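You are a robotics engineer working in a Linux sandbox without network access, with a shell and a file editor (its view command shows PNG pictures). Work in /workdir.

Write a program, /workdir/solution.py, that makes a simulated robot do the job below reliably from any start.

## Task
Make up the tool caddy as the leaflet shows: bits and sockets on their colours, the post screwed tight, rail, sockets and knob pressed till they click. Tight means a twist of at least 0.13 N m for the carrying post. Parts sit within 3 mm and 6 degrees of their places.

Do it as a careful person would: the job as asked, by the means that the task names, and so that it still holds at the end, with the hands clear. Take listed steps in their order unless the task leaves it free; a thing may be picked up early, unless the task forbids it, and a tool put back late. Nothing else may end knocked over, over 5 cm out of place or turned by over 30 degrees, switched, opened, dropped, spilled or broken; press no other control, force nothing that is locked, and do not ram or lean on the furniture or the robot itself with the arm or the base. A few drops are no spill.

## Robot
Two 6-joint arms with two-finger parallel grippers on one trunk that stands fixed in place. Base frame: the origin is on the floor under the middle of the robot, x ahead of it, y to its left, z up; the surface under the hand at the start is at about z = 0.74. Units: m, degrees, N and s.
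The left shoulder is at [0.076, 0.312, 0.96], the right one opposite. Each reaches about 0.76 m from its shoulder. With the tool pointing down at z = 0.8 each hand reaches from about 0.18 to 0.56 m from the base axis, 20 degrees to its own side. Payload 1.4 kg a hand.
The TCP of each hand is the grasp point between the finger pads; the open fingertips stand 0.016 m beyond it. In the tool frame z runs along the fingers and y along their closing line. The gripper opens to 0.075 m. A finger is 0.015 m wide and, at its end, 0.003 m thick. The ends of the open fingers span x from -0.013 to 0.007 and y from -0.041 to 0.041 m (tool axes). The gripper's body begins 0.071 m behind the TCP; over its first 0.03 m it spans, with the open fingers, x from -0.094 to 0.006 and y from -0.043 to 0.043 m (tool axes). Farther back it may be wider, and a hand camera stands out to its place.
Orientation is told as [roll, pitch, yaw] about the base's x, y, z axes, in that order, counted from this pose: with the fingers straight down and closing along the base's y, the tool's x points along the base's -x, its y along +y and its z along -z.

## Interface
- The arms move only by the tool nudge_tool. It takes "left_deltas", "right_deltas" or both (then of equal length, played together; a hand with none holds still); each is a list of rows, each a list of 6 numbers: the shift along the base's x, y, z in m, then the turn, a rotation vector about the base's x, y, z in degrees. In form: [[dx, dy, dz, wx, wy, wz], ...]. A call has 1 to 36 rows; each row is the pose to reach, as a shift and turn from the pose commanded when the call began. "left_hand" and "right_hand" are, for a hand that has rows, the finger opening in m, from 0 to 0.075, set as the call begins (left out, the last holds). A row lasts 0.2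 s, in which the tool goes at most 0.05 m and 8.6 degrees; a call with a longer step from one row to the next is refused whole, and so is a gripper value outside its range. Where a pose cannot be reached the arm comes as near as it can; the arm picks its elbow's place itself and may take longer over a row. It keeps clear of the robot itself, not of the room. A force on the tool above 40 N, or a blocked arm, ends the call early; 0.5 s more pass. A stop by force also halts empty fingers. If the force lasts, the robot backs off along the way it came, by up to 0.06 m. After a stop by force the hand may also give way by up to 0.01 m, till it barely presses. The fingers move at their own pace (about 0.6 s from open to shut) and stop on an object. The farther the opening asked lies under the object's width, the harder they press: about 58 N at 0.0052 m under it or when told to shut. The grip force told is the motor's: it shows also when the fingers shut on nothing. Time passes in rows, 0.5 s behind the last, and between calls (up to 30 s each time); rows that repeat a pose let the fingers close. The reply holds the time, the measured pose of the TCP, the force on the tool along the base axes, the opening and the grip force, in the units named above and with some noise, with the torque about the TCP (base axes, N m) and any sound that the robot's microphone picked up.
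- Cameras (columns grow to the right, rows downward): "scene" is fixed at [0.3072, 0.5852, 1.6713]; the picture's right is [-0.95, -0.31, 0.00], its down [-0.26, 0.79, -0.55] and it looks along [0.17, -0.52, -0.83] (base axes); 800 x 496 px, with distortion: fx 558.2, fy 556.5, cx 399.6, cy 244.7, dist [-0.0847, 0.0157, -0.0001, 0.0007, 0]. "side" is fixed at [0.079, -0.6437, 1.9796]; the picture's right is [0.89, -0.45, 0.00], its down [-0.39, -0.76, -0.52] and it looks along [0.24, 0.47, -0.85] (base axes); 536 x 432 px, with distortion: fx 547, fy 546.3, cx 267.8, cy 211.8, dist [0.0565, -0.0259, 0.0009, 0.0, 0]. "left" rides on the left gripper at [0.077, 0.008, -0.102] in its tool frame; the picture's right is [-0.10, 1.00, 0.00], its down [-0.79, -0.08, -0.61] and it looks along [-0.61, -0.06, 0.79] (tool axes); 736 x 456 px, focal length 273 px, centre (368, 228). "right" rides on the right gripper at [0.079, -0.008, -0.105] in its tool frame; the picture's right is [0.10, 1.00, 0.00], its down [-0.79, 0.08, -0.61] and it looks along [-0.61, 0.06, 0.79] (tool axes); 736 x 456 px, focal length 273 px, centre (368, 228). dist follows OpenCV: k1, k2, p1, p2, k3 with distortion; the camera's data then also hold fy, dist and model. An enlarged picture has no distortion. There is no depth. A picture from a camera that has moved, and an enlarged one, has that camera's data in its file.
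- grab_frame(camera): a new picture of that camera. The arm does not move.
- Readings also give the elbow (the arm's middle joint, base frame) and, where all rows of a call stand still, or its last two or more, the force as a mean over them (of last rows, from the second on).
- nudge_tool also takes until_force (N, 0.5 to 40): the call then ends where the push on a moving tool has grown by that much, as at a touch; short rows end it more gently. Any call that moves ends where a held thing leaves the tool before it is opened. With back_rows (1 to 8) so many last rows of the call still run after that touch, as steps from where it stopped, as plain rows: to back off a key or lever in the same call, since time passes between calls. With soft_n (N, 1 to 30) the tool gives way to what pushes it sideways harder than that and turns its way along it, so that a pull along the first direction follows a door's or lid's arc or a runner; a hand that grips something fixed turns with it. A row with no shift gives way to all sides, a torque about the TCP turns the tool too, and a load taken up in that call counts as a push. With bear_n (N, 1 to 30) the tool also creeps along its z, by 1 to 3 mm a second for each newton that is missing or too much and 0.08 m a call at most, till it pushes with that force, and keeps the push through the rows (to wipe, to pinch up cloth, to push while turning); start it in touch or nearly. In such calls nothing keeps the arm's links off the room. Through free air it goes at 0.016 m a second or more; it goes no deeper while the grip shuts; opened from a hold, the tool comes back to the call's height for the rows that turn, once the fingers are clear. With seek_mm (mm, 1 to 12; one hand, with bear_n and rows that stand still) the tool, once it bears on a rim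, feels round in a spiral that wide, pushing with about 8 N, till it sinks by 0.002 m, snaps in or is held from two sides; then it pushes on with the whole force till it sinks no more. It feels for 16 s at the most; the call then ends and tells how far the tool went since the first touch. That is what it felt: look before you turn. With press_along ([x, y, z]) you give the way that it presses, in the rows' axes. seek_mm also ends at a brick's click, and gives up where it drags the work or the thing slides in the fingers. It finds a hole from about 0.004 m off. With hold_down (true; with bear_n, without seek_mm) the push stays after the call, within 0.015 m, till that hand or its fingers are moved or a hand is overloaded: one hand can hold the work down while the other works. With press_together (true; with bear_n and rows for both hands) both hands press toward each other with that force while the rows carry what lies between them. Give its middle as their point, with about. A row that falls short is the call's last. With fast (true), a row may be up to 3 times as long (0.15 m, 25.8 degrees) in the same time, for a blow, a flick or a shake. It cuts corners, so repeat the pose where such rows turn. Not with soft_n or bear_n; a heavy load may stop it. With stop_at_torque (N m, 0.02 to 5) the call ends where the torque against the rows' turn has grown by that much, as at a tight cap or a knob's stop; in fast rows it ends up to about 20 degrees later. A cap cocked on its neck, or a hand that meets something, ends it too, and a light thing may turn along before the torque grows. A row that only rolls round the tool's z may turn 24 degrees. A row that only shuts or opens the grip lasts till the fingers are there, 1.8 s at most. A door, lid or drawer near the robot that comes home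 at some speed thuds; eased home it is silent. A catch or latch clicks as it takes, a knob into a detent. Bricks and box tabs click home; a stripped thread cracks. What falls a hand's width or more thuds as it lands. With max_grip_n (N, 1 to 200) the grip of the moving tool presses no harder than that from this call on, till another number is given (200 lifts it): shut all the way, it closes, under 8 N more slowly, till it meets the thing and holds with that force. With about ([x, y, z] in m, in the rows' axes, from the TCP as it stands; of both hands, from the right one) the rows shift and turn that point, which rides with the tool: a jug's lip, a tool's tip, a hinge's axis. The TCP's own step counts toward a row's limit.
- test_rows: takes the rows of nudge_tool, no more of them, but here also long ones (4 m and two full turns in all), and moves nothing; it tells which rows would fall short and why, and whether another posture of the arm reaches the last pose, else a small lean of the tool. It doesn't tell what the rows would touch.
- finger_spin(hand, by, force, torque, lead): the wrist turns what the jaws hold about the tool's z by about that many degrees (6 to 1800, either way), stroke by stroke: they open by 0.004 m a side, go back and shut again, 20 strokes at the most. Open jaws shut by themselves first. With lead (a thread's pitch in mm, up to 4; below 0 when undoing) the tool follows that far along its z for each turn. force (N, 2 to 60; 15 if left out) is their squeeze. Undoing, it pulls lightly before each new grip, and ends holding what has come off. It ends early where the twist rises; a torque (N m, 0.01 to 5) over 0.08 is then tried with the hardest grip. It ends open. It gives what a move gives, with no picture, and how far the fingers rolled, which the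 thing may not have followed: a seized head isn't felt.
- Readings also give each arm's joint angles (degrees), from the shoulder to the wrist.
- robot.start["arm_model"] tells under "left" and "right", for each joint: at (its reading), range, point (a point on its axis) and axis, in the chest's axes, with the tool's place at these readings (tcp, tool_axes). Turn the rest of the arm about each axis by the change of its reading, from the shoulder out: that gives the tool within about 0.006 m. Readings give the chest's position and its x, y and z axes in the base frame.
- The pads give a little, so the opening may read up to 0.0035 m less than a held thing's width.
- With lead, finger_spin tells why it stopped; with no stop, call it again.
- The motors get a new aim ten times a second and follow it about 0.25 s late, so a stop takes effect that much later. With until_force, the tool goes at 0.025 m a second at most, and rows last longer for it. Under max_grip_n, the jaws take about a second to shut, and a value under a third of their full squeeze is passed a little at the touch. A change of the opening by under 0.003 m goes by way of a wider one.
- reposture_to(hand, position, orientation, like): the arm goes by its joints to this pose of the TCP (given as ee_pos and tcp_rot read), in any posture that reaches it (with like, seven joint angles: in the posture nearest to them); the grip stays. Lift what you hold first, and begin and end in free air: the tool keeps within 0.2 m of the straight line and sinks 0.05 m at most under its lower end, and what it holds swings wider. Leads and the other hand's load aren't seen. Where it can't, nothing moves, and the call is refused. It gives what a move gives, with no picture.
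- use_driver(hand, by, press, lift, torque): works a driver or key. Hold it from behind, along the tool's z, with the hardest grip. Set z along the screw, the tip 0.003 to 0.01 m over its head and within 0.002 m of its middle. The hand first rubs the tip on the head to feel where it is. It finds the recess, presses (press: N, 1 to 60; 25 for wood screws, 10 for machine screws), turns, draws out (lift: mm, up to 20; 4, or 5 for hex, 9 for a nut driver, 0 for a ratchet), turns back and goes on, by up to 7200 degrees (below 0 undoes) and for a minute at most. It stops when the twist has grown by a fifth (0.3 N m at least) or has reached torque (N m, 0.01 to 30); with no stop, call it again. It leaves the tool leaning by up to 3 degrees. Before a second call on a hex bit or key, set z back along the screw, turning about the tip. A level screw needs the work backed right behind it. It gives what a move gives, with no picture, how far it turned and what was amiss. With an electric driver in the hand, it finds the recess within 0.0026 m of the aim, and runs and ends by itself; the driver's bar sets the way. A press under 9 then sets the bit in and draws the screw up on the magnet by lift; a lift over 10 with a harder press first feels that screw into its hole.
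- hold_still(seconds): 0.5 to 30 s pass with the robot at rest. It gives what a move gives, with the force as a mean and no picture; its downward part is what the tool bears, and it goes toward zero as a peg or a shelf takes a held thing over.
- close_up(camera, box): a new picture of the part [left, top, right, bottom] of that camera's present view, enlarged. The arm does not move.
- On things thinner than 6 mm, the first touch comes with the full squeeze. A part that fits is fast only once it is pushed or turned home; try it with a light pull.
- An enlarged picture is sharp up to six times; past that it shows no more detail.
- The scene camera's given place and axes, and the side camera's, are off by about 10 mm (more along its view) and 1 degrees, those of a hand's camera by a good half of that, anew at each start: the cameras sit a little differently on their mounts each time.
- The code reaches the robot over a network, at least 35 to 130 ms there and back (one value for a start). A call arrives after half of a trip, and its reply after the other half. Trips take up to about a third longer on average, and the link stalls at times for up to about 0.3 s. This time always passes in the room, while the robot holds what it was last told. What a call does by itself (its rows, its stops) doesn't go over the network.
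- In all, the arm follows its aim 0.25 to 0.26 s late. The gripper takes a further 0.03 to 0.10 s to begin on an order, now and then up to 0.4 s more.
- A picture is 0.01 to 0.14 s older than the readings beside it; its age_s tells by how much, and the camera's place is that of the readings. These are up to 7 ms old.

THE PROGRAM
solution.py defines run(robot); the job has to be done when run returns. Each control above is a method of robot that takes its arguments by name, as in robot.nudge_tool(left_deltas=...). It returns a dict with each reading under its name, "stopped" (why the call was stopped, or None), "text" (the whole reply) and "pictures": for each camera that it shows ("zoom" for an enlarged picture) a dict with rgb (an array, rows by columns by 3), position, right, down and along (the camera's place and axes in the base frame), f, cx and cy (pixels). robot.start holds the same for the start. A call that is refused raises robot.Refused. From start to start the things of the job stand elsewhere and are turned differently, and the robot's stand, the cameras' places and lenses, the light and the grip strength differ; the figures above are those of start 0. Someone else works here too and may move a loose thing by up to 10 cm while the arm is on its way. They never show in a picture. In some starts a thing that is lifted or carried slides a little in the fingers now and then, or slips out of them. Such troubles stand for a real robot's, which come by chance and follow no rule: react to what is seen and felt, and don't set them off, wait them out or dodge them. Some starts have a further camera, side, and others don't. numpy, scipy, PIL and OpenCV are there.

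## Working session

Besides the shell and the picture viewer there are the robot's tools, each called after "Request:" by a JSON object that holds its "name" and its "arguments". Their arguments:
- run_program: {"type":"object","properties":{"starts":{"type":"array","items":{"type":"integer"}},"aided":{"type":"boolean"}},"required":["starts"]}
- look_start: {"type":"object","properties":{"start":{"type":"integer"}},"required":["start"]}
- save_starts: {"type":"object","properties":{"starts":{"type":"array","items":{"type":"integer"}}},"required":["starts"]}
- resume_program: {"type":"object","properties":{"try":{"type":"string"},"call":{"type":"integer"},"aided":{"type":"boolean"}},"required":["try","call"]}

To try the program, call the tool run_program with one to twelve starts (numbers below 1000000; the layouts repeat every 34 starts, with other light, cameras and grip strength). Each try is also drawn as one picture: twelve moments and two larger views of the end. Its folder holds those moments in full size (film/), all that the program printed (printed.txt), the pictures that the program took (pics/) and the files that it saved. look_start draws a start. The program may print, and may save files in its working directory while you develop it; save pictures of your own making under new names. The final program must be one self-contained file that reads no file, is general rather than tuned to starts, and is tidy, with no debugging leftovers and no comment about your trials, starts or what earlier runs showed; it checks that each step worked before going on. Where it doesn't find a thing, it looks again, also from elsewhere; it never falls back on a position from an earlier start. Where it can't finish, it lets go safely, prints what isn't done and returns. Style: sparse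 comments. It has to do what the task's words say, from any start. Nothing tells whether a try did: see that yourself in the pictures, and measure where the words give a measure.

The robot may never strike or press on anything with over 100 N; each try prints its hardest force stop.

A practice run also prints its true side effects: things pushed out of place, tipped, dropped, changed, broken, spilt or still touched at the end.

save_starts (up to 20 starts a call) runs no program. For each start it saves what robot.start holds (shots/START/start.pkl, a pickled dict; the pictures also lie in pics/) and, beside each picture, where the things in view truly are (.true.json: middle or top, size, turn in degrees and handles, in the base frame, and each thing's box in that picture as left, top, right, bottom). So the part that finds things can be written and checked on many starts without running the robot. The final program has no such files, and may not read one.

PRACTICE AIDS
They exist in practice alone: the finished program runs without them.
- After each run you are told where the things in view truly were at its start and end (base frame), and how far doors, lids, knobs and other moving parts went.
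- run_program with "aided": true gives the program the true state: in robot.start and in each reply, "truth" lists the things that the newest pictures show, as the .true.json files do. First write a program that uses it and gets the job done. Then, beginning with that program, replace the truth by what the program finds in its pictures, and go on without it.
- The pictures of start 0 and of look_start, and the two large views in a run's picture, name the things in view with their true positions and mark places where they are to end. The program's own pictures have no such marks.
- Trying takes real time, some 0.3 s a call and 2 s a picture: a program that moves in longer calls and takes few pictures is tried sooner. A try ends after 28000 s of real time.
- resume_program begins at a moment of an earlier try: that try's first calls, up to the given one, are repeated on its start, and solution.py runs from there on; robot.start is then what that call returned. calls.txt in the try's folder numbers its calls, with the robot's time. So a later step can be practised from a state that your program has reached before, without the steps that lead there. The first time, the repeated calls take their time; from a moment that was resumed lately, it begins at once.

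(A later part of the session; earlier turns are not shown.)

View /workdir/runs/022_start1/film.png

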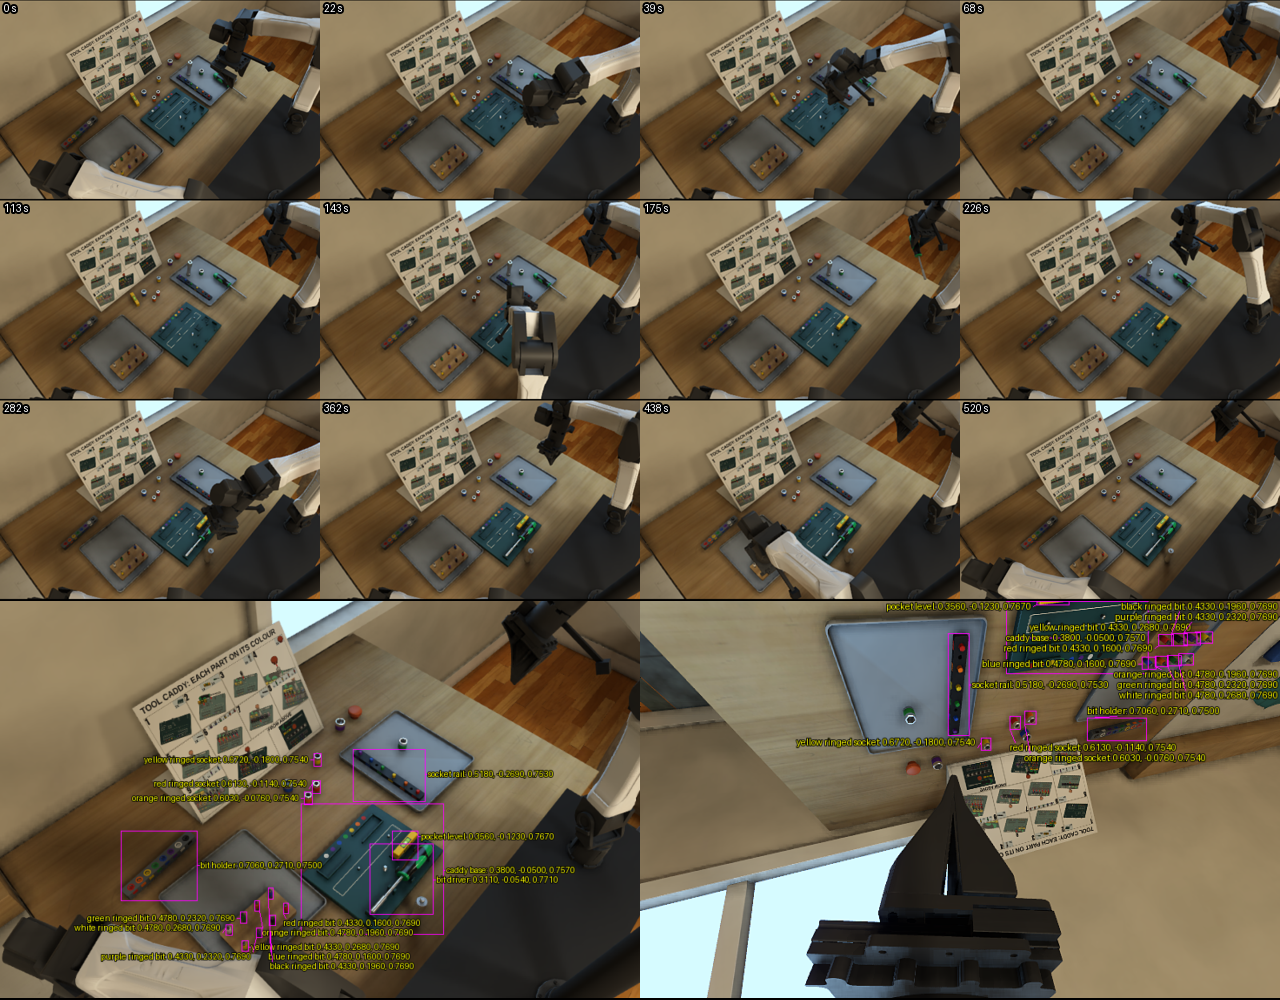

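```bash
cd /workdir && wc -l src/*.py && cat build.py && cat t7.out | tail -60
```

```text
   152 src/arm.py
    99 src/calib.py
    28 src/debug.py
   555 src/job.py
   136 src/kin.py
   127 src/parts.py
   267 src/plan.py
   131 src/shapes.py
   268 src/vision.py
   296 src/world.py
  2059 total
# python3 build.py final | dev [MODE] [extra.py]
import re, sys
final = sys.argv[1] == 'final'
out = []
for name in ['kin'] + ['debug'] * (not final) + ['arm', 'shapes', 'parts', 'vision', 'calib', 'world', 'plan', 'job']:
    lines = [l for l in open(f'/workdir/src/{name}.py').read().split('\n') if not re.match(r'(import|from) ', l) and not (final and l.endswith('#dbg'))]
    out.append('\n'.join(lines).strip('\n'))
head = '''"""Makes up the tool caddy: calibrates the arms on the base, finds each part with the hand cameras and fits it."""
import copy

import cv2
import numpy as np
from scipy.optimize import linear_sum_assignment
from scipy.spatial import ConvexHull
from scipy.spatial.transform import Rotation as Rot

'''
if not final:
    head = "import os; os.environ['OMP_NUM_THREADS'] = os.environ['OPENBLAS_NUM_THREADS'] = '1'\n" + head + "import pickle, time\nMODE = %r\n" % (sys.argv[2] if len(sys.argv) > 2 else '')
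    if len(sys.argv) > 3: out.append(open(sys.argv[3]).read())
open('/workdir/solution.py', 'w').write(head + '\n\n\n'.join(out) + '\n')
0 base 0.48 0.03 -95 -> 0.41 0.05 l-0.6/0> [] | lev:l-9.3/43>l-0.8/7 dri:r-3.5/0>l-0.9/0 pos:r-4.9/22>l-1.7/0 kno:r-1.5/22 rai:r-5.9/7>l-2.3/7 red:r-2.3/29 ora:r-4.1/47 yel:r-3.0/15 gre:r-5.3/47 blu:r-3.2/42 pur:r-2.4/29 hol:l-0.9/0 red:l-0.8/0 ora:l-1.0/7 yel:l-0.9/7 gre:l-1.0/7 blu:l-1.0/7 pur:l-0.9/7 whi:l-1.0/7 bla:l-1.1/7 7s
1 base 0.47 -0.08 92 -> 0.37 -0.05 r-0.5/0> [] | lev:l-6.3/47 dri:r-3.9/7 pos:r-4.0/22>r-0.8/0 kno:r-0.9/0 rai:r-5.4/0>r-2.1/7 red:r-2.3/29 ora:r-3.0/29 yel:r-6.9/42>r-1.1/0 gre:r-2.7/7 blu:r-0.4/0 pur:r-0.4/0 hol:l-11.4/48>l-1.3/15 red:l-2.0/29 ora:l-2.4/15 yel:l-2.3/15 gre:l-2.1/15 blu:l-2.0/15 pur:l-1.7/0 whi:l-1.7/15 bla:l-1.7/7 8s
2 base 0.51 -0.12 -91 -> 0.42 -0.11 r-0.7/0> ['rail', 'orange socket'] r-2.6/0> r-2.8/0> | lev:l-11.4/48>l-0.7/15 dri:r-1.4/7 pos:r-4.4/22>r-1.2/0 kno:r-0.9/7 rai:r-2.6/7 red:r-4.9/47 ora:r-0.3/0 yel:NONE gre:r-2.7/24 blu:r-4.0/47 pur:r-3.8/42 hol:l-2.0/7 red:l-0.9/0 ora:l-1.7/0 yel:l-1.7/7 gre:l-2.0/15 blu:l-2.0/15 pur:l-2.4/22 whi:l-2.8/22 bla:r-3.0/36 9s
3 base 0.51 -0.04 176 -> 0.47 -0.05 r-0.7/0> ['purple socket'] l-2.8/0> | lev:l-4.0/42 dri:r-1.8/7 pos:r-6.1/36>r-1.8/0 kno:r-1.1/15 rai:NONE red:r-2.4/15 ora:r-2.7/22 yel:r-2.1/0 gre:r-1.3/15 blu:r-1.9/7 pur:l-0.4/0 hol:l-8.6/25>l-1.6/15 red:l-2.0/29 ora:l-3.0/22 yel:l-2.7/22 gre:l-2.1/0 blu:l-2.3/7 pur:l-1.8/0 whi:l-2.2/0 bla:l-2.1/0 8s
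4 base 0.55 -0.10 3 -> 0.35 -0.08 r-0.8/15> ['orange socket'] r-2.8/0> | lev:l-2.0/29 dri:r-1.3/0 pos:r-4.0/22>r-0.8/0 kno:r-3.6/42 rai:r-5.2/0>r-2.8/15 red:r-0.8/0 ora:l-0.4/7 yel:r-5.3/47 gre:r-1.0/7 blu:r-4.9/47 pur:r-3.4/36 hol:l-1.9/22 red:l-1.0/0 ora:l-2.0/15 yel:l-2.0/15 gre:l-2.4/22 blu:l-2.9/15 pur:l-3.0/15 whi:l-3.3/0>r-0.8/0 bla:l-3.3/0>r-0.8/0 9s
5 base 0.57 -0.02 -90 -> 0.41 0.04 l-0.9/22> ['yellow socket', 'blue socket'] l-2.8/0> r-2.8/0> | lev:l-0.8/0 dri:r-3.6/7>l-1.0/7 pos:r-6.6/42>l-1.7/0 kno:r-1.5/22 rai:r-5.7/15>l-2.1/7 red:r-1.9/22 ora:NONE yel:l-2.4/15 gre:r-2.4/0 blu:l-0.9/0 pur:r-1.4/7 hol:l-8.5/25>r-0.8/0 red:l-0.9/0 ora:l-1.4/7 yel:l-1.0/7 gre:l-1.0/7 blu:l-1.0/7 pur:l-1.0/7 whi:l-1.2/7 bla:l-1.6/7 9s
6 base 0.34 -0.03 -14 -> 0.37 -0.03 l-0.7/0> [] | lev:l-6.5/29>l-0.8/7 dri:r-3.2/7 pos:r-4.8/29>r-1.1/0 kno:r-0.9/7 rai:r-5.0/7>r-2.8/15 red:r-2.8/29 ora:r-0.9/0 yel:r-2.7/15 gre:r-1.5/15 blu:r-2.1/15 pur:r-3.9/36 hol:l-1.2/15 red:l-0.8/0 ora:l-1.6/7 yel:l-1.1/0 gre:l-1.7/7 blu:l-2.0/15 pur:l-2.0/15 whi:l-2.3/22 bla:l-2.8/22 7s
7 base 0.52 -0.07 -90 -> 0.43 -0.07 r-0.7/0> ['knob'] r-3.3/0> | lev:NONE dri:r-6.9/22>r-2.2/15 pos:r-5.3/22>r-1.7/0 kno:r-1.1/7 rai:r-5.1/7>r-2.4/7 red:r-0.4/7 ora:r-0.3/0 yel:r-3.0/15 gre:r-4.1/24 blu:r-2.1/15 pur:r-0.4/0 hol:l-1.0/7 red:l-0.9/0 ora:l-1.4/7 yel:l-1.7/0 gre:l-1.7/7 blu:l-1.8/7 pur:l-2.0/15 whi:l-2.3/22 bla:l-2.4/22 8s
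8 base 0.51 -0.18 -91 -> 0.41 -0.12 r-0.5/0> ['knob', 'orange socket', 'green socket', 'holder'] r-3.4/0> r-2.8/0> r-2.8/0> l-2.5/0> | lev:l-12.5/37>l-1.1/15 dri:r-2.0/0 pos:r-4.6/29>r-0.9/0 kno:r-0.9/7 rai:r-4.7/0>r-2.5/15 red:r-3.9/42 ora:r-0.4/0 yel:r-2.8/0 gre:l-2.3/15 blu:r-0.4/0 pur:r-0.3/0 hol:r-1.3/0 red:l-0.9/0 ora:l-1.7/7 yel:l-1.7/7 gre:l-2.0/15 blu:l-2.0/15 pur:l-2.4/22 whi:l-2.9/22 bla:r-3.0/36 13s
9 base 0.47 -0.17 -14 -> 0.36 -0.10 r-0.5/0> ['purple socket'] r-2.8/0> | lev:NONE dri:r-1.7/7 pos:r-4.5/29>r-0.8/0 kno:r-2.6/36 rai:r-4.6/7>r-1.7/7 red:r-3.2/36 ora:r-0.8/0 yel:r-3.4/24 gre:r-4.9/47 blu:r-0.3/0 pur:r-0.3/0 hol:l-2.8/22 red:l-1.0/7 ora:l-2.0/15 yel:l-2.4/22 gre:l-2.5/22 blu:l-3.4/0>r-0.8/0 pur:l-3.4/0>r-0.9/7 whi:l-3.4/0>r-0.8/0 bla:r-2.7/15 11s
10 base 0.52 0.04 -93 -> 0.42 0.06 l-0.7/0> ['orange socket'] l-2.8/0> | lev:l-5.6/7>l-0.8/0 dri:l-2.9/29 pos:r-5.0/22>l-1.7/0 kno:r-3.8/47 rai:r-5.8/7>l-2.4/7 red:r-3.9/47 ora:l-0.8/0 yel:r-3.1/15 gre:r-5.4/47 blu:r-1.1/7 pur:r-4.2/42 hol:l-0.9/0 red:l-0.8/0 ora:l-1.0/7 yel:l-0.9/7 gre:l-1.0/7 blu:l-1.0/7 pur:l-0.9/7 whi:l-1.0/7 bla:l-1.2/7 13s
11 base 0.51 -0.12 -92 -> 0.42 -0.11 r-0.7/0> ['knob', 'purple socket'] l-3.4/0> r-2.8/0> | lev:l-10.7/47>l-0.8/15 dri:r-2.4/0 pos:r-4.4/22>r-1.1/0 kno:r-0.9/7 rai:r-5.2/0>r-1.8/7 red:r-0.6/0 ora:r-0.3/0 yel:NONE gre:r-2.8/24 blu:r-3.7/42 pur:r-0.4/0 hol:l-5.3/22>r-0.8/0 red:l-0.9/0 ora:l-1.7/0 yel:l-1.7/7 gre:l-2.0/15 blu:l-2.0/15 pur:l-2.4/22 whi:l-2.8/22 bla:r-3.0/36 10s
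12 base 0.52 0.03 -91 -> 0.42 0.05 l-0.6/0> [] | lev:l-9.2/47>l-0.8/0 dri:r-3.5/36 pos:r-5.0/22>l-1.8/0 kno:r-1.5/22 rai:r-6.4/15>l-2.4/7 red:r-3.5/42 ora:r-3.5/42 yel:l-5.8/47 gre:r-2.3/0 blu:r-2.1/15 pur:r-4.3/47 hol:l-0.9/0 red:l-0.8/0 ora:l-1.0/7 yel:l-0.9/7 gre:l-1.0/7 blu:l-1.0/7 pur:l-0.9/7 whi:l-1.1/7 bla:l-1.4/7 8s
13 base 0.58 -0.12 82 -> 0.36 -0.06 r-0.7/7> ['red socket', 'green socket', 'blue socket'] r-2.9/7> l-2.8/0> r-2.8/0> | lev:l-9.5/37>r-0.5/7 dri:r-3.8/36 pos:r-5.1/36>r-0.8/0 kno:r-2.5/29 rai:r-5.3/15>r-2.9/7 red:r-0.3/0 ora:r-4.0/42 yel:r-7.2/42>r-1.1/0 gre:l-1.0/7 blu:r-0.3/0 pur:r-0.4/0 hol:l-8.3/42>r-1.0/0 red:l-2.0/29 ora:l-2.3/15 yel:l-2.0/7 gre:l-1.7/15 blu:l-1.7/15 pur:l-1.5/7 whi:l-1.3/7 bla:l-1.1/7 12s
14 base 0.52 -0.07 -90 -> 0.44 -0.08 r-0.7/0> ['red socket', 'purple socket'] r-2.8/0> r-2.8/0> | lev:l-3.3/29 dri:r-2.7/0 pos:r-5.0/22>r-1.8/0 kno:r-2.6/36 rai:r-5.4/15>r-2.7/15 red:r-0.4/0 ora:NONE yel:r-4.9/47 gre:r-5.3/47 blu:r-0.4/0 pur:r-0.4/0 hol:l-2.0/7 red:l-0.9/0 ora:l-1.7/0 yel:l-1.7/7 gre:l-1.7/7 blu:l-2.0/15 pur:l-2.2/15 whi:l-2.3/22 bla:l-2.8/29 10s
15 base 0.41 -0.11 -17 -> 0.37 -0.10 r-0.7/0> [] | lev:l-7.8/25>l-0.8/0 dri:r-1.3/0 pos:r-4.0/22>r-0.8/0 kno:r-2.0/29 rai:r-4.8/0>r-1.7/7 red:r-0.3/0 ora:r-1.2/0 yel:r-1.8/7 gre:r-2.8/0 blu:r-0.3/0 pur:r-0.3/0 hol:l-15.6/48>l-2.3/22 red:l-0.9/7 ora:l-2.0/15 yel:l-2.0/15 gre:l-2.4/22 blu:l-3.1/22 pur:l-3.0/29 whi:l-3.3/0>r-0.8/0 bla:l-3.3/0>r-0.8/0 10s
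16 base 0.50 -0.07 -89 -> 0.44 -0.09 r-0.6/0> ['driver', 'purple socket', 'holder'] r-3.4/0> r-2.8/0> l-2.5/0> | lev:l-11.4/46>l-0.7/15 dri:r-1.9/0 pos:r-5.1/22>r-1.8/0 kno:r-1.2/15 rai:r-5.5/0>r-2.2/7 red:r-1.9/22 ora:r-2.7/29 yel:r-3.3/15 gre:r-3.7/24 blu:r-4.4/42 pur:r-0.4/0 hol:l-1.2/15 red:l-0.9/0 ora:l-1.7/0 yel:l-1.7/7 gre:l-1.9/7 blu:l-2.0/15 pur:l-2.3/22 whi:l-2.7/22 bla:l-2.8/29 9s
Traceback (most recent call last):
  File "/workdir/t7.py", line 26, in <module>
    t0=time.time(); W=build(s); st,bl=plan_drag(W,arms); o='%d base %.2f %.2f %d'%(s,*W.base.pose[:2,3],np.degrees(yaw_of(W.base.pose)))
                                      ~~~~~~~~~^^^^^^^^
  File "/workdir/src/plan.py", line 253, in plan_drag
    local = [put(inv(base.pose), put(part.pose, footprint(part)))[:, :2] for part in loose] if not options else local
                                                                                                                ^^^^^
UnboundLocalError: cannot access local variable 'local' where it is not associated with a value
```

```bash
cd /workdir && cat src/kin.py src/debug.py src/arm.py
```

```text
import numpy as np
from scipy.spatial.transform import Rotation as Rot

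DOWN = np.diag([-1.0, 1.0, -1.0])
ARM_Y = {'left': 0.3, 'right': -0.3}
UPPER, FORE, BEND = 0.264, np.hypot(0.245, 0.06), np.arctan2(0.06, 0.245)
WRIST, TOOL = 0.074, np.array([0.044, 0.0, 0.1663])
STRETCH = 0.25
Q_LO = np.radians([-140, -88, 2, -88, -88, -118])
Q_HI = np.radians([140, 118, 175, 88, 88, 118])


def rot(axis, a):
    a = np.asarray(a, float)
    R = np.zeros(a.shape + (3, 3))
    i, j = (axis + 1) % 3, (axis + 2) % 3
    R[..., axis, axis] = 1
    R[..., i, i] = R[..., j, j] = np.cos(a)
    R[..., j, i] = np.sin(a)
    R[..., i, j] = -np.sin(a)
    return R


def frame(R=None, p=(0, 0, 0)):
    R = np.eye(3) if R is None else np.asarray(R)
    p = np.asarray(p, float)
    T = np.zeros(np.broadcast_shapes(R.shape[:-2], p.shape[:-1]) + (4, 4))
    T[..., :3, :3], T[..., :3, 3], T[..., 3, 3] = R, p, 1
    return T


def flat(x, y, z, yaw):
    return frame(rot(2, yaw), (x, y, z))


def inv(T):
    Rt = np.swapaxes(T[..., :3, :3], -1, -2)
    return frame(Rt, -(Rt @ T[..., :3, 3:])[..., 0])


def put(T, pts):
    return np.asarray(pts, float) @ np.swapaxes(T[..., :3, :3], -1, -2) + (T[..., None, :3, 3] if T.ndim > 2 else T[:3, 3])


def turn(v):
    return Rot.from_rotvec(v).as_matrix()


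def turn_of(R):
    return Rot.from_matrix(R).as_rotvec()


def twist(v):
    return frame(turn(v[3:6]), v[:3])


def small(T):
    return np.concatenate([T[..., :3, 3], turn_of(T[..., :3, :3])], -1)


def yaw_of(T):
    return np.arctan2(T[1, 0], T[0, 0])


def wrap(a):
    return (a + np.pi) % (2 * np.pi) - np.pi


def raised(T, dz):
    return frame(None, (0, 0, dz)) @ T


def between(a, b, n):
    t = np.arange(1, n + 1)[:, None] / n
    return frame(turn(t * turn_of(b[:3, :3] @ a[:3, :3].T)) @ a[:3, :3], a[:3, 3] + t * (b[:3, 3] - a[:3, 3]))


def links(hand, q):
    q = np.asarray(q, float)
    R1 = rot(2, q[..., 0])
    R2 = R1 @ rot(1, q[..., 1])
    R3 = R2 @ rot(1, q[..., 2] - np.pi / 2)
    R4 = R3 @ rot(1, q[..., 3] - np.pi / 2)
    R5 = R4 @ rot(0, q[..., 4])
    R6 = R5 @ rot(2, q[..., 5]) @ DOWN
    shoulder = np.array([0.06, ARM_Y[hand], 0.96]) + 0.02 * R1[..., 0]
    elbow = shoulder + UPPER * R2[..., 2]
    knuckle = elbow + R3 @ np.array([0.245, 0, 0.06])
    wrist = knuckle - WRIST * R4[..., 2]
    return (shoulder, elbow, knuckle, wrist), (R1, R2, R3, R4, R5), frame(R6, wrist + R6 @ TOOL)


def forward(hand, q):
    return links(hand, q)[2]


def solve(hand, T):
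    """Joint angles for tool poses, and how far (rad) each stays from the nearest limit."""
    R = T[..., :3, :3]
    w = T[..., :3, 3] - R @ TOOL - np.array([0.06, ARM_Y[hand], 0.96])
    a1 = np.arctan2(w[..., 1], w[..., 0])
    M = rot(2, -a1) @ R @ DOWN
    pitch = np.arctan2(M[..., 0, 2], M[..., 2, 2])
    a5 = -np.arcsin(np.clip(M[..., 1, 2], -1, 1))
    a6 = np.arctan2(M[..., 1, 0], M[..., 1, 1])
    r = np.hypot(w[..., 0], w[..., 1]) - 0.02 + WRIST * np.sin(pitch)
    z = w[..., 2] + WRIST * np.cos(pitch)
    c = (r * r + z * z - UPPER ** 2 - FORE ** 2) / (2 * UPPER * FORE)
    e = np.arccos(np.clip(c, -1, np.cos(STRETCH)))
    a2 = np.arctan2(r, z) - np.arctan2(FORE * np.sin(e), UPPER + FORE * np.cos(e))
    a3 = e + BEND
    q = np.stack([a1, a2, a3, pitch + np.pi - a2 - a3, a5, a6], -1)
    room = np.minimum(q - Q_LO, Q_HI - q).min(-1)
    return np.clip(q, Q_LO, Q_HI), np.minimum(room, np.where(e > STRETCH + 1e-6, e - STRETCH, 3 * (np.cos(STRETCH) - c)))


def jacobian(hand, q):
    T, moved = forward(hand, q), forward(hand, q + 1e-6 * np.eye(6))
    return np.c_[moved[:, :3, 3] - T[:3, 3], turn_of(moved[:, :3, :3] @ T[:3, :3].T)].T / 1e-6


def read_pose(reply, hand):
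    return frame(Rot.from_euler('xyz', reply[hand + '_tcp_rot'], degrees=True).as_matrix() @ DOWN, reply[hand + '_ee_pos'])


def read_joints(reply, hand):
    j = np.radians(reply[hand + '_joint angles'])
    s = 1 if hand == 'right' else -1
    q = np.array([s * j[0], j[1], j[3], j[4], s * (np.pi / 2 - j[5]), -s * j[6]])
    J = jacobian(hand, q)[:3]
    return q + J.T @ np.linalg.solve(J @ J.T + 0.02 * np.eye(3), reply[hand + '_ee_pos'] - forward(hand, q)[:3, 3])


def aim(yaw, lean=0.0, roll=0.0):
    """Tool axes for a heading, leant about the closing line and rolled about the tool's x."""
    return rot(2, yaw) @ rot(0, roll) @ rot(1, -np.asarray(lean)) @ DOWN
import numpy as np, pickle, time
from kin import *
np.set_printoptions(precision=4, suppress=True, linewidth=170)
class LOG: file = None; robot = None; n0 = 0
def log(*a):
    if LOG.file: print('%4d' % (LOG.robot.n + LOG.n0), *a, file=LOG.file, flush=True)
def sh(T): return (small(T) * np.repeat([1e3, 57.3], 3)).round(1)
def keep(tag, **kw):
    if LOG.file:
        with open('keep.pkl', 'ab') as f: pickle.dump((LOG.robot.n + LOG.n0, tag, kw), f)
def checkpoint(J, tag=''):
    if not LOG.file: return
    n = J.robot.n + LOG.n0
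    S = dict(n=n, table=J.world.table, things=[{k: v for k, v in t.__dict__.items() if k in ('pose', 'fitted', 'handled', 'refuted', 'last', 'clicked')} for t in J.world.things],
             out=J.arms.index(J.out) if J.out else None, arms=[{k: v for k, v in a.__dict__.items() if k not in ('robot', 'reply', 'grasp')} for a in J.arms])
    pickle.dump(S, open(f'ck_{n}.pkl', 'wb')); log('==', tag, 't=%.0f' % max(a.reply['clock'] for a in J.arms), 'cpu=%.0f' % time.process_time())
class Rec:
    def __init__(s, robot):
        s._r = robot; s.start = robot.start; s.Refused = robot.Refused; s.n = 0; s._f = open('log.pkl', 'wb'); s._put('start', {}, robot.start)
        LOG.file = open('dbg.txt', 'w'); LOG.robot = s; s.truth = robot.start.get('truth')
    def _put(s, name, kw, r):
        d = {k: v for k, v in r.items() if k != 'pictures'}
        d['pictures'] = {c: {k: v for k, v in p.items() if k != 'rgb'} for c, p in r.get('pictures', {}).items()}
        pickle.dump((s.n, name, kw, d), s._f); s._f.flush()
    def __getattr__(s, name):
        def call(**kw):
            r = getattr(s._r, name)(**kw); s.n += 1; s._put(name, kw, r); return r
        return call
import numpy as np
from kin import *
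from debug import *

STIFFNESS = np.array([75, 75, 75, 13, 13, 13])
# An arm's errors: joint offsets, twist of the camera's mount, joint sag under load, twist of the trunk.
SAG = np.r_[np.zeros(12), np.radians([0, 0.04, 0.01, 0.5, 1.2, 0]), np.zeros(6)]


def load_torques(hand, q):
    """Roughly what gravity asks of each joint."""
    (shoulder, elbow, knuckle, wrist), axes, tool = links(hand, q)
    masses = [(1.4, (shoulder + elbow) / 2), (1.0, (elbow + knuckle) / 2), (0.45, knuckle), (0.4, wrist),
              (0.7, wrist + 0.06 * tool[..., :3, 2])]
    torques = np.zeros(np.shape(q))
    for joint, at, axis, first in ((1, shoulder, axes[0][..., 1], 0), (2, elbow, axes[0][..., 1], 1),
                                   (3, knuckle, axes[0][..., 1], 2), (4, wrist, axes[3][..., 0], 4)):
        lever = sum(m * (place - at) for m, place in masses[first:])
        torques[..., joint] = 9.81 * (lever[..., 0] * axis[..., 1] - lever[..., 1] * axis[..., 0])
    return torques


def camera_pose(picture):
    axes = np.array([picture['right'], picture['down'], picture['along']]).T
    return frame(Rot.from_matrix(axes).as_matrix(), picture['position'])


class Trouble(Exception):
    """A step did not go as planned."""


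class Arm:
    """One arm, moved in true coordinates through a model of its errors."""

    def __init__(self, robot, hand):
        self.robot, self.hand = robot, hand
        self.errors, self.clicks, self.grasp = SAG.copy(), 0, None
        self.note(robot.start)
        self.order = self.q
        picture = robot.start['pictures'][hand]
        self.mount = inv(forward(hand, self.q)) @ camera_pose(picture)
        self.lens = picture['f'], np.array([picture['cx'], picture['cy']])

    def true(self, q, errors=None):
        e = self.errors if errors is None else errors
        return twist(e[18:]) @ forward(self.hand, q + e[:6] + e[12:18] * load_torques(self.hand, q))

    def camera(self, q, errors=None):
        e = self.errors if errors is None else errors
        return self.true(q, e) @ self.mount @ twist(e[6:12])

    def joints(self, pose):
        e = self.errors
        bent = solve(self.hand, inv(twist(e[18:])) @ pose)[0] - e[:6]
        q = bent - e[12:18] * load_torques(self.hand, bent)
        return bent - e[12:18] * load_torques(self.hand, q)

    def room(self, poses):
        """How far the joints stay from their limits at these poses."""
        q, room = solve(self.hand, inv(twist(self.errors[18:])) @ poses)
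        q = q - self.errors[:6]
        stretch = q[..., 2] - BEND - STRETCH
        return np.minimum(np.minimum(room, stretch), np.minimum(q - Q_LO, Q_HI - q).min(-1))

    @property
    def pose(self):
        return self.true(self.q)

    def note(self, reply):
        self.q, self.reply = read_joints(reply, self.hand), reply
        self.opening, self.torque = reply[self.hand + '_opening'], reply[self.hand + '_wrist_torque'][2]
        self.clicks += any(line.startswith('heard') and ('snap' in line or 'click' in line) for line in reply['text'].split('\n'))

    def play(self, path, opening=None, may_stop=False, **options):
        """Send rows that take the command through these joint angles; tells why they stopped, if they did."""
        start, poses = forward(self.hand, self.order), forward(self.hand, path)
        rows = np.c_[poses[:, :3, 3] - start[:3, 3], np.degrees(turn_of(poses[:, :3, :3] @ start[:3, :3].T))]
        if opening is not None:
            options[self.hand + '_hand'] = float(np.clip(opening, 0, 0.075))
        try:
            self.note(self.robot.nudge_tool(**{self.hand + '_deltas': rows.round(7).tolist()}, **options))
        except self.robot.Refused as refusal:
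            raise Trouble(str(refusal))
        self.order, stopped = path[-1], self.reply['stopped']
        if stopped:
            log('stop', stopped[:90])  #dbg
            self.relax()
        if self.grasp and (self.opening < self.grasp.opening - 0.005 or 'left the tool' in (stopped or '')):
            self.grasp.lost(self.pose)
            self.grasp = None
            raise Trouble('it slipped out of the fingers')
        if stopped and not may_stop:
            raise Trouble(stopped)
        return stopped

    def relax(self):
        """Set the command to where the arm is; after a stop it is otherwise unknown."""
        self.order, reply = self.q, self.reply
        try:
            self.note(self.robot.reposture_to(hand=self.hand, position=list(reply[self.hand + '_ee_pos']),
                                              orientation=list(reply[self.hand + '_tcp_rot']), like=list(reply[self.hand + '_joint angles'])))
        except self.robot.Refused as refusal:
            print(refusal)
        log('relax', sh(inv(self.true(self.order)) @ self.pose), self.reply['stopped'])  #dbg

    def follow(self, corners, speed=1.0, opening=None, rest=0, **options):
        """Take the command through these joint angles, easing in and out."""
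        corners = np.vstack([self.order, corners])
        dense = np.concatenate([np.linspace(a, b, 12, endpoint=False) for a, b in zip(corners, corners[1:])] + [corners[-1:]])
        poses = forward(self.hand, dense)
        shift = np.linalg.norm(np.diff(poses[:, :3, 3], axis=0), axis=1)
        swing = np.linalg.norm(turn_of(poses[1:, :3, :3] @ np.swapaxes(poses[:-1, :3, :3], 1, 2)), axis=1)
        cost = np.r_[0, np.cumsum(np.maximum(shift / 0.04, swing / np.radians(7)) / speed + 1e-9)]
        n = int(np.ceil(cost[-1] + 1)) if cost[-1] > 0.3 else 1
        steps = np.minimum(np.minimum(np.arange(n) + 0.6, np.arange(n)[::-1] + 0.4), 1)
        at = np.cumsum(steps) / steps.sum() * cost[-1]
        path = np.array([np.interp(at, cost, column) for column in dense.T]).T
        path = np.vstack([path] + [path[-1]] * max(rest, speed > 1))
        for part in np.array_split(path, -(-len(path) // 36)):
            stopped = self.play(part, opening, **options, **({'fast': True} if speed > 1 else {}))
            if stopped:
                return stopped

    def line(self, goal, speed=1.0, opening=None, **options):
        return self.follow(self.joints(between(self.true(self.order), goal, 6)), speed, opening, **options)

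    def rise(self, height, speed=0.6):
        self.line(raised(self.true(self.order), height), speed)

    def grip(self, opening):
        self.play(self.order[None], opening, may_stop=True)

    def miss(self, goal):
        return np.r_[goal[:3, 3] - self.pose[:3, 3], turn_of(goal[:3, :3] @ self.pose[:3, :3].T)]

    def settle(self, goal, speed=0.3, near=0.0006, tries=7):
        """Move the command on till, in spite of friction, the readings agree with a pose; gives how far off it stays."""
        for k in range(tries):
            miss, order = self.miss(goal) * (0.8 if k else 1), self.true(self.order)
            if np.linalg.norm(miss * (1, 1, 0.6, 0.04, 0.04, 0.06)) < near * (0.6 + k / 5):
                break
            if k and np.linalg.norm(order[:3, 3] + miss[:3] - goal[:3, 3]) > 0.022:
                break
            self.line(frame(turn(miss[3:]) @ order[:3, :3], order[:3, 3] + miss[:3]), speed)
        log('   settle', k, (self.miss(goal)[:3] * 1e3).round(1), 'lead', ((self.true(self.order) - self.pose)[:3, 3] * 1e3).round(1))  #dbg
        return np.linalg.norm(self.miss(goal)[:3])

    def probe(self, start, shift, strokes, **options):
        """From a settled command, shifted sideways: go down by each depth and wind up the soft joints to push with each force."""
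        depths, forces = np.array(strokes).T
        q = self.joints(frame(None, np.c_[np.tile(shift, (len(depths), 1)), -depths]) @ self.true(start))
        return self.follow(q - jacobian(self.hand, self.q)[2] * forces[:, None] / STIFFNESS, 0.15, **options)
```

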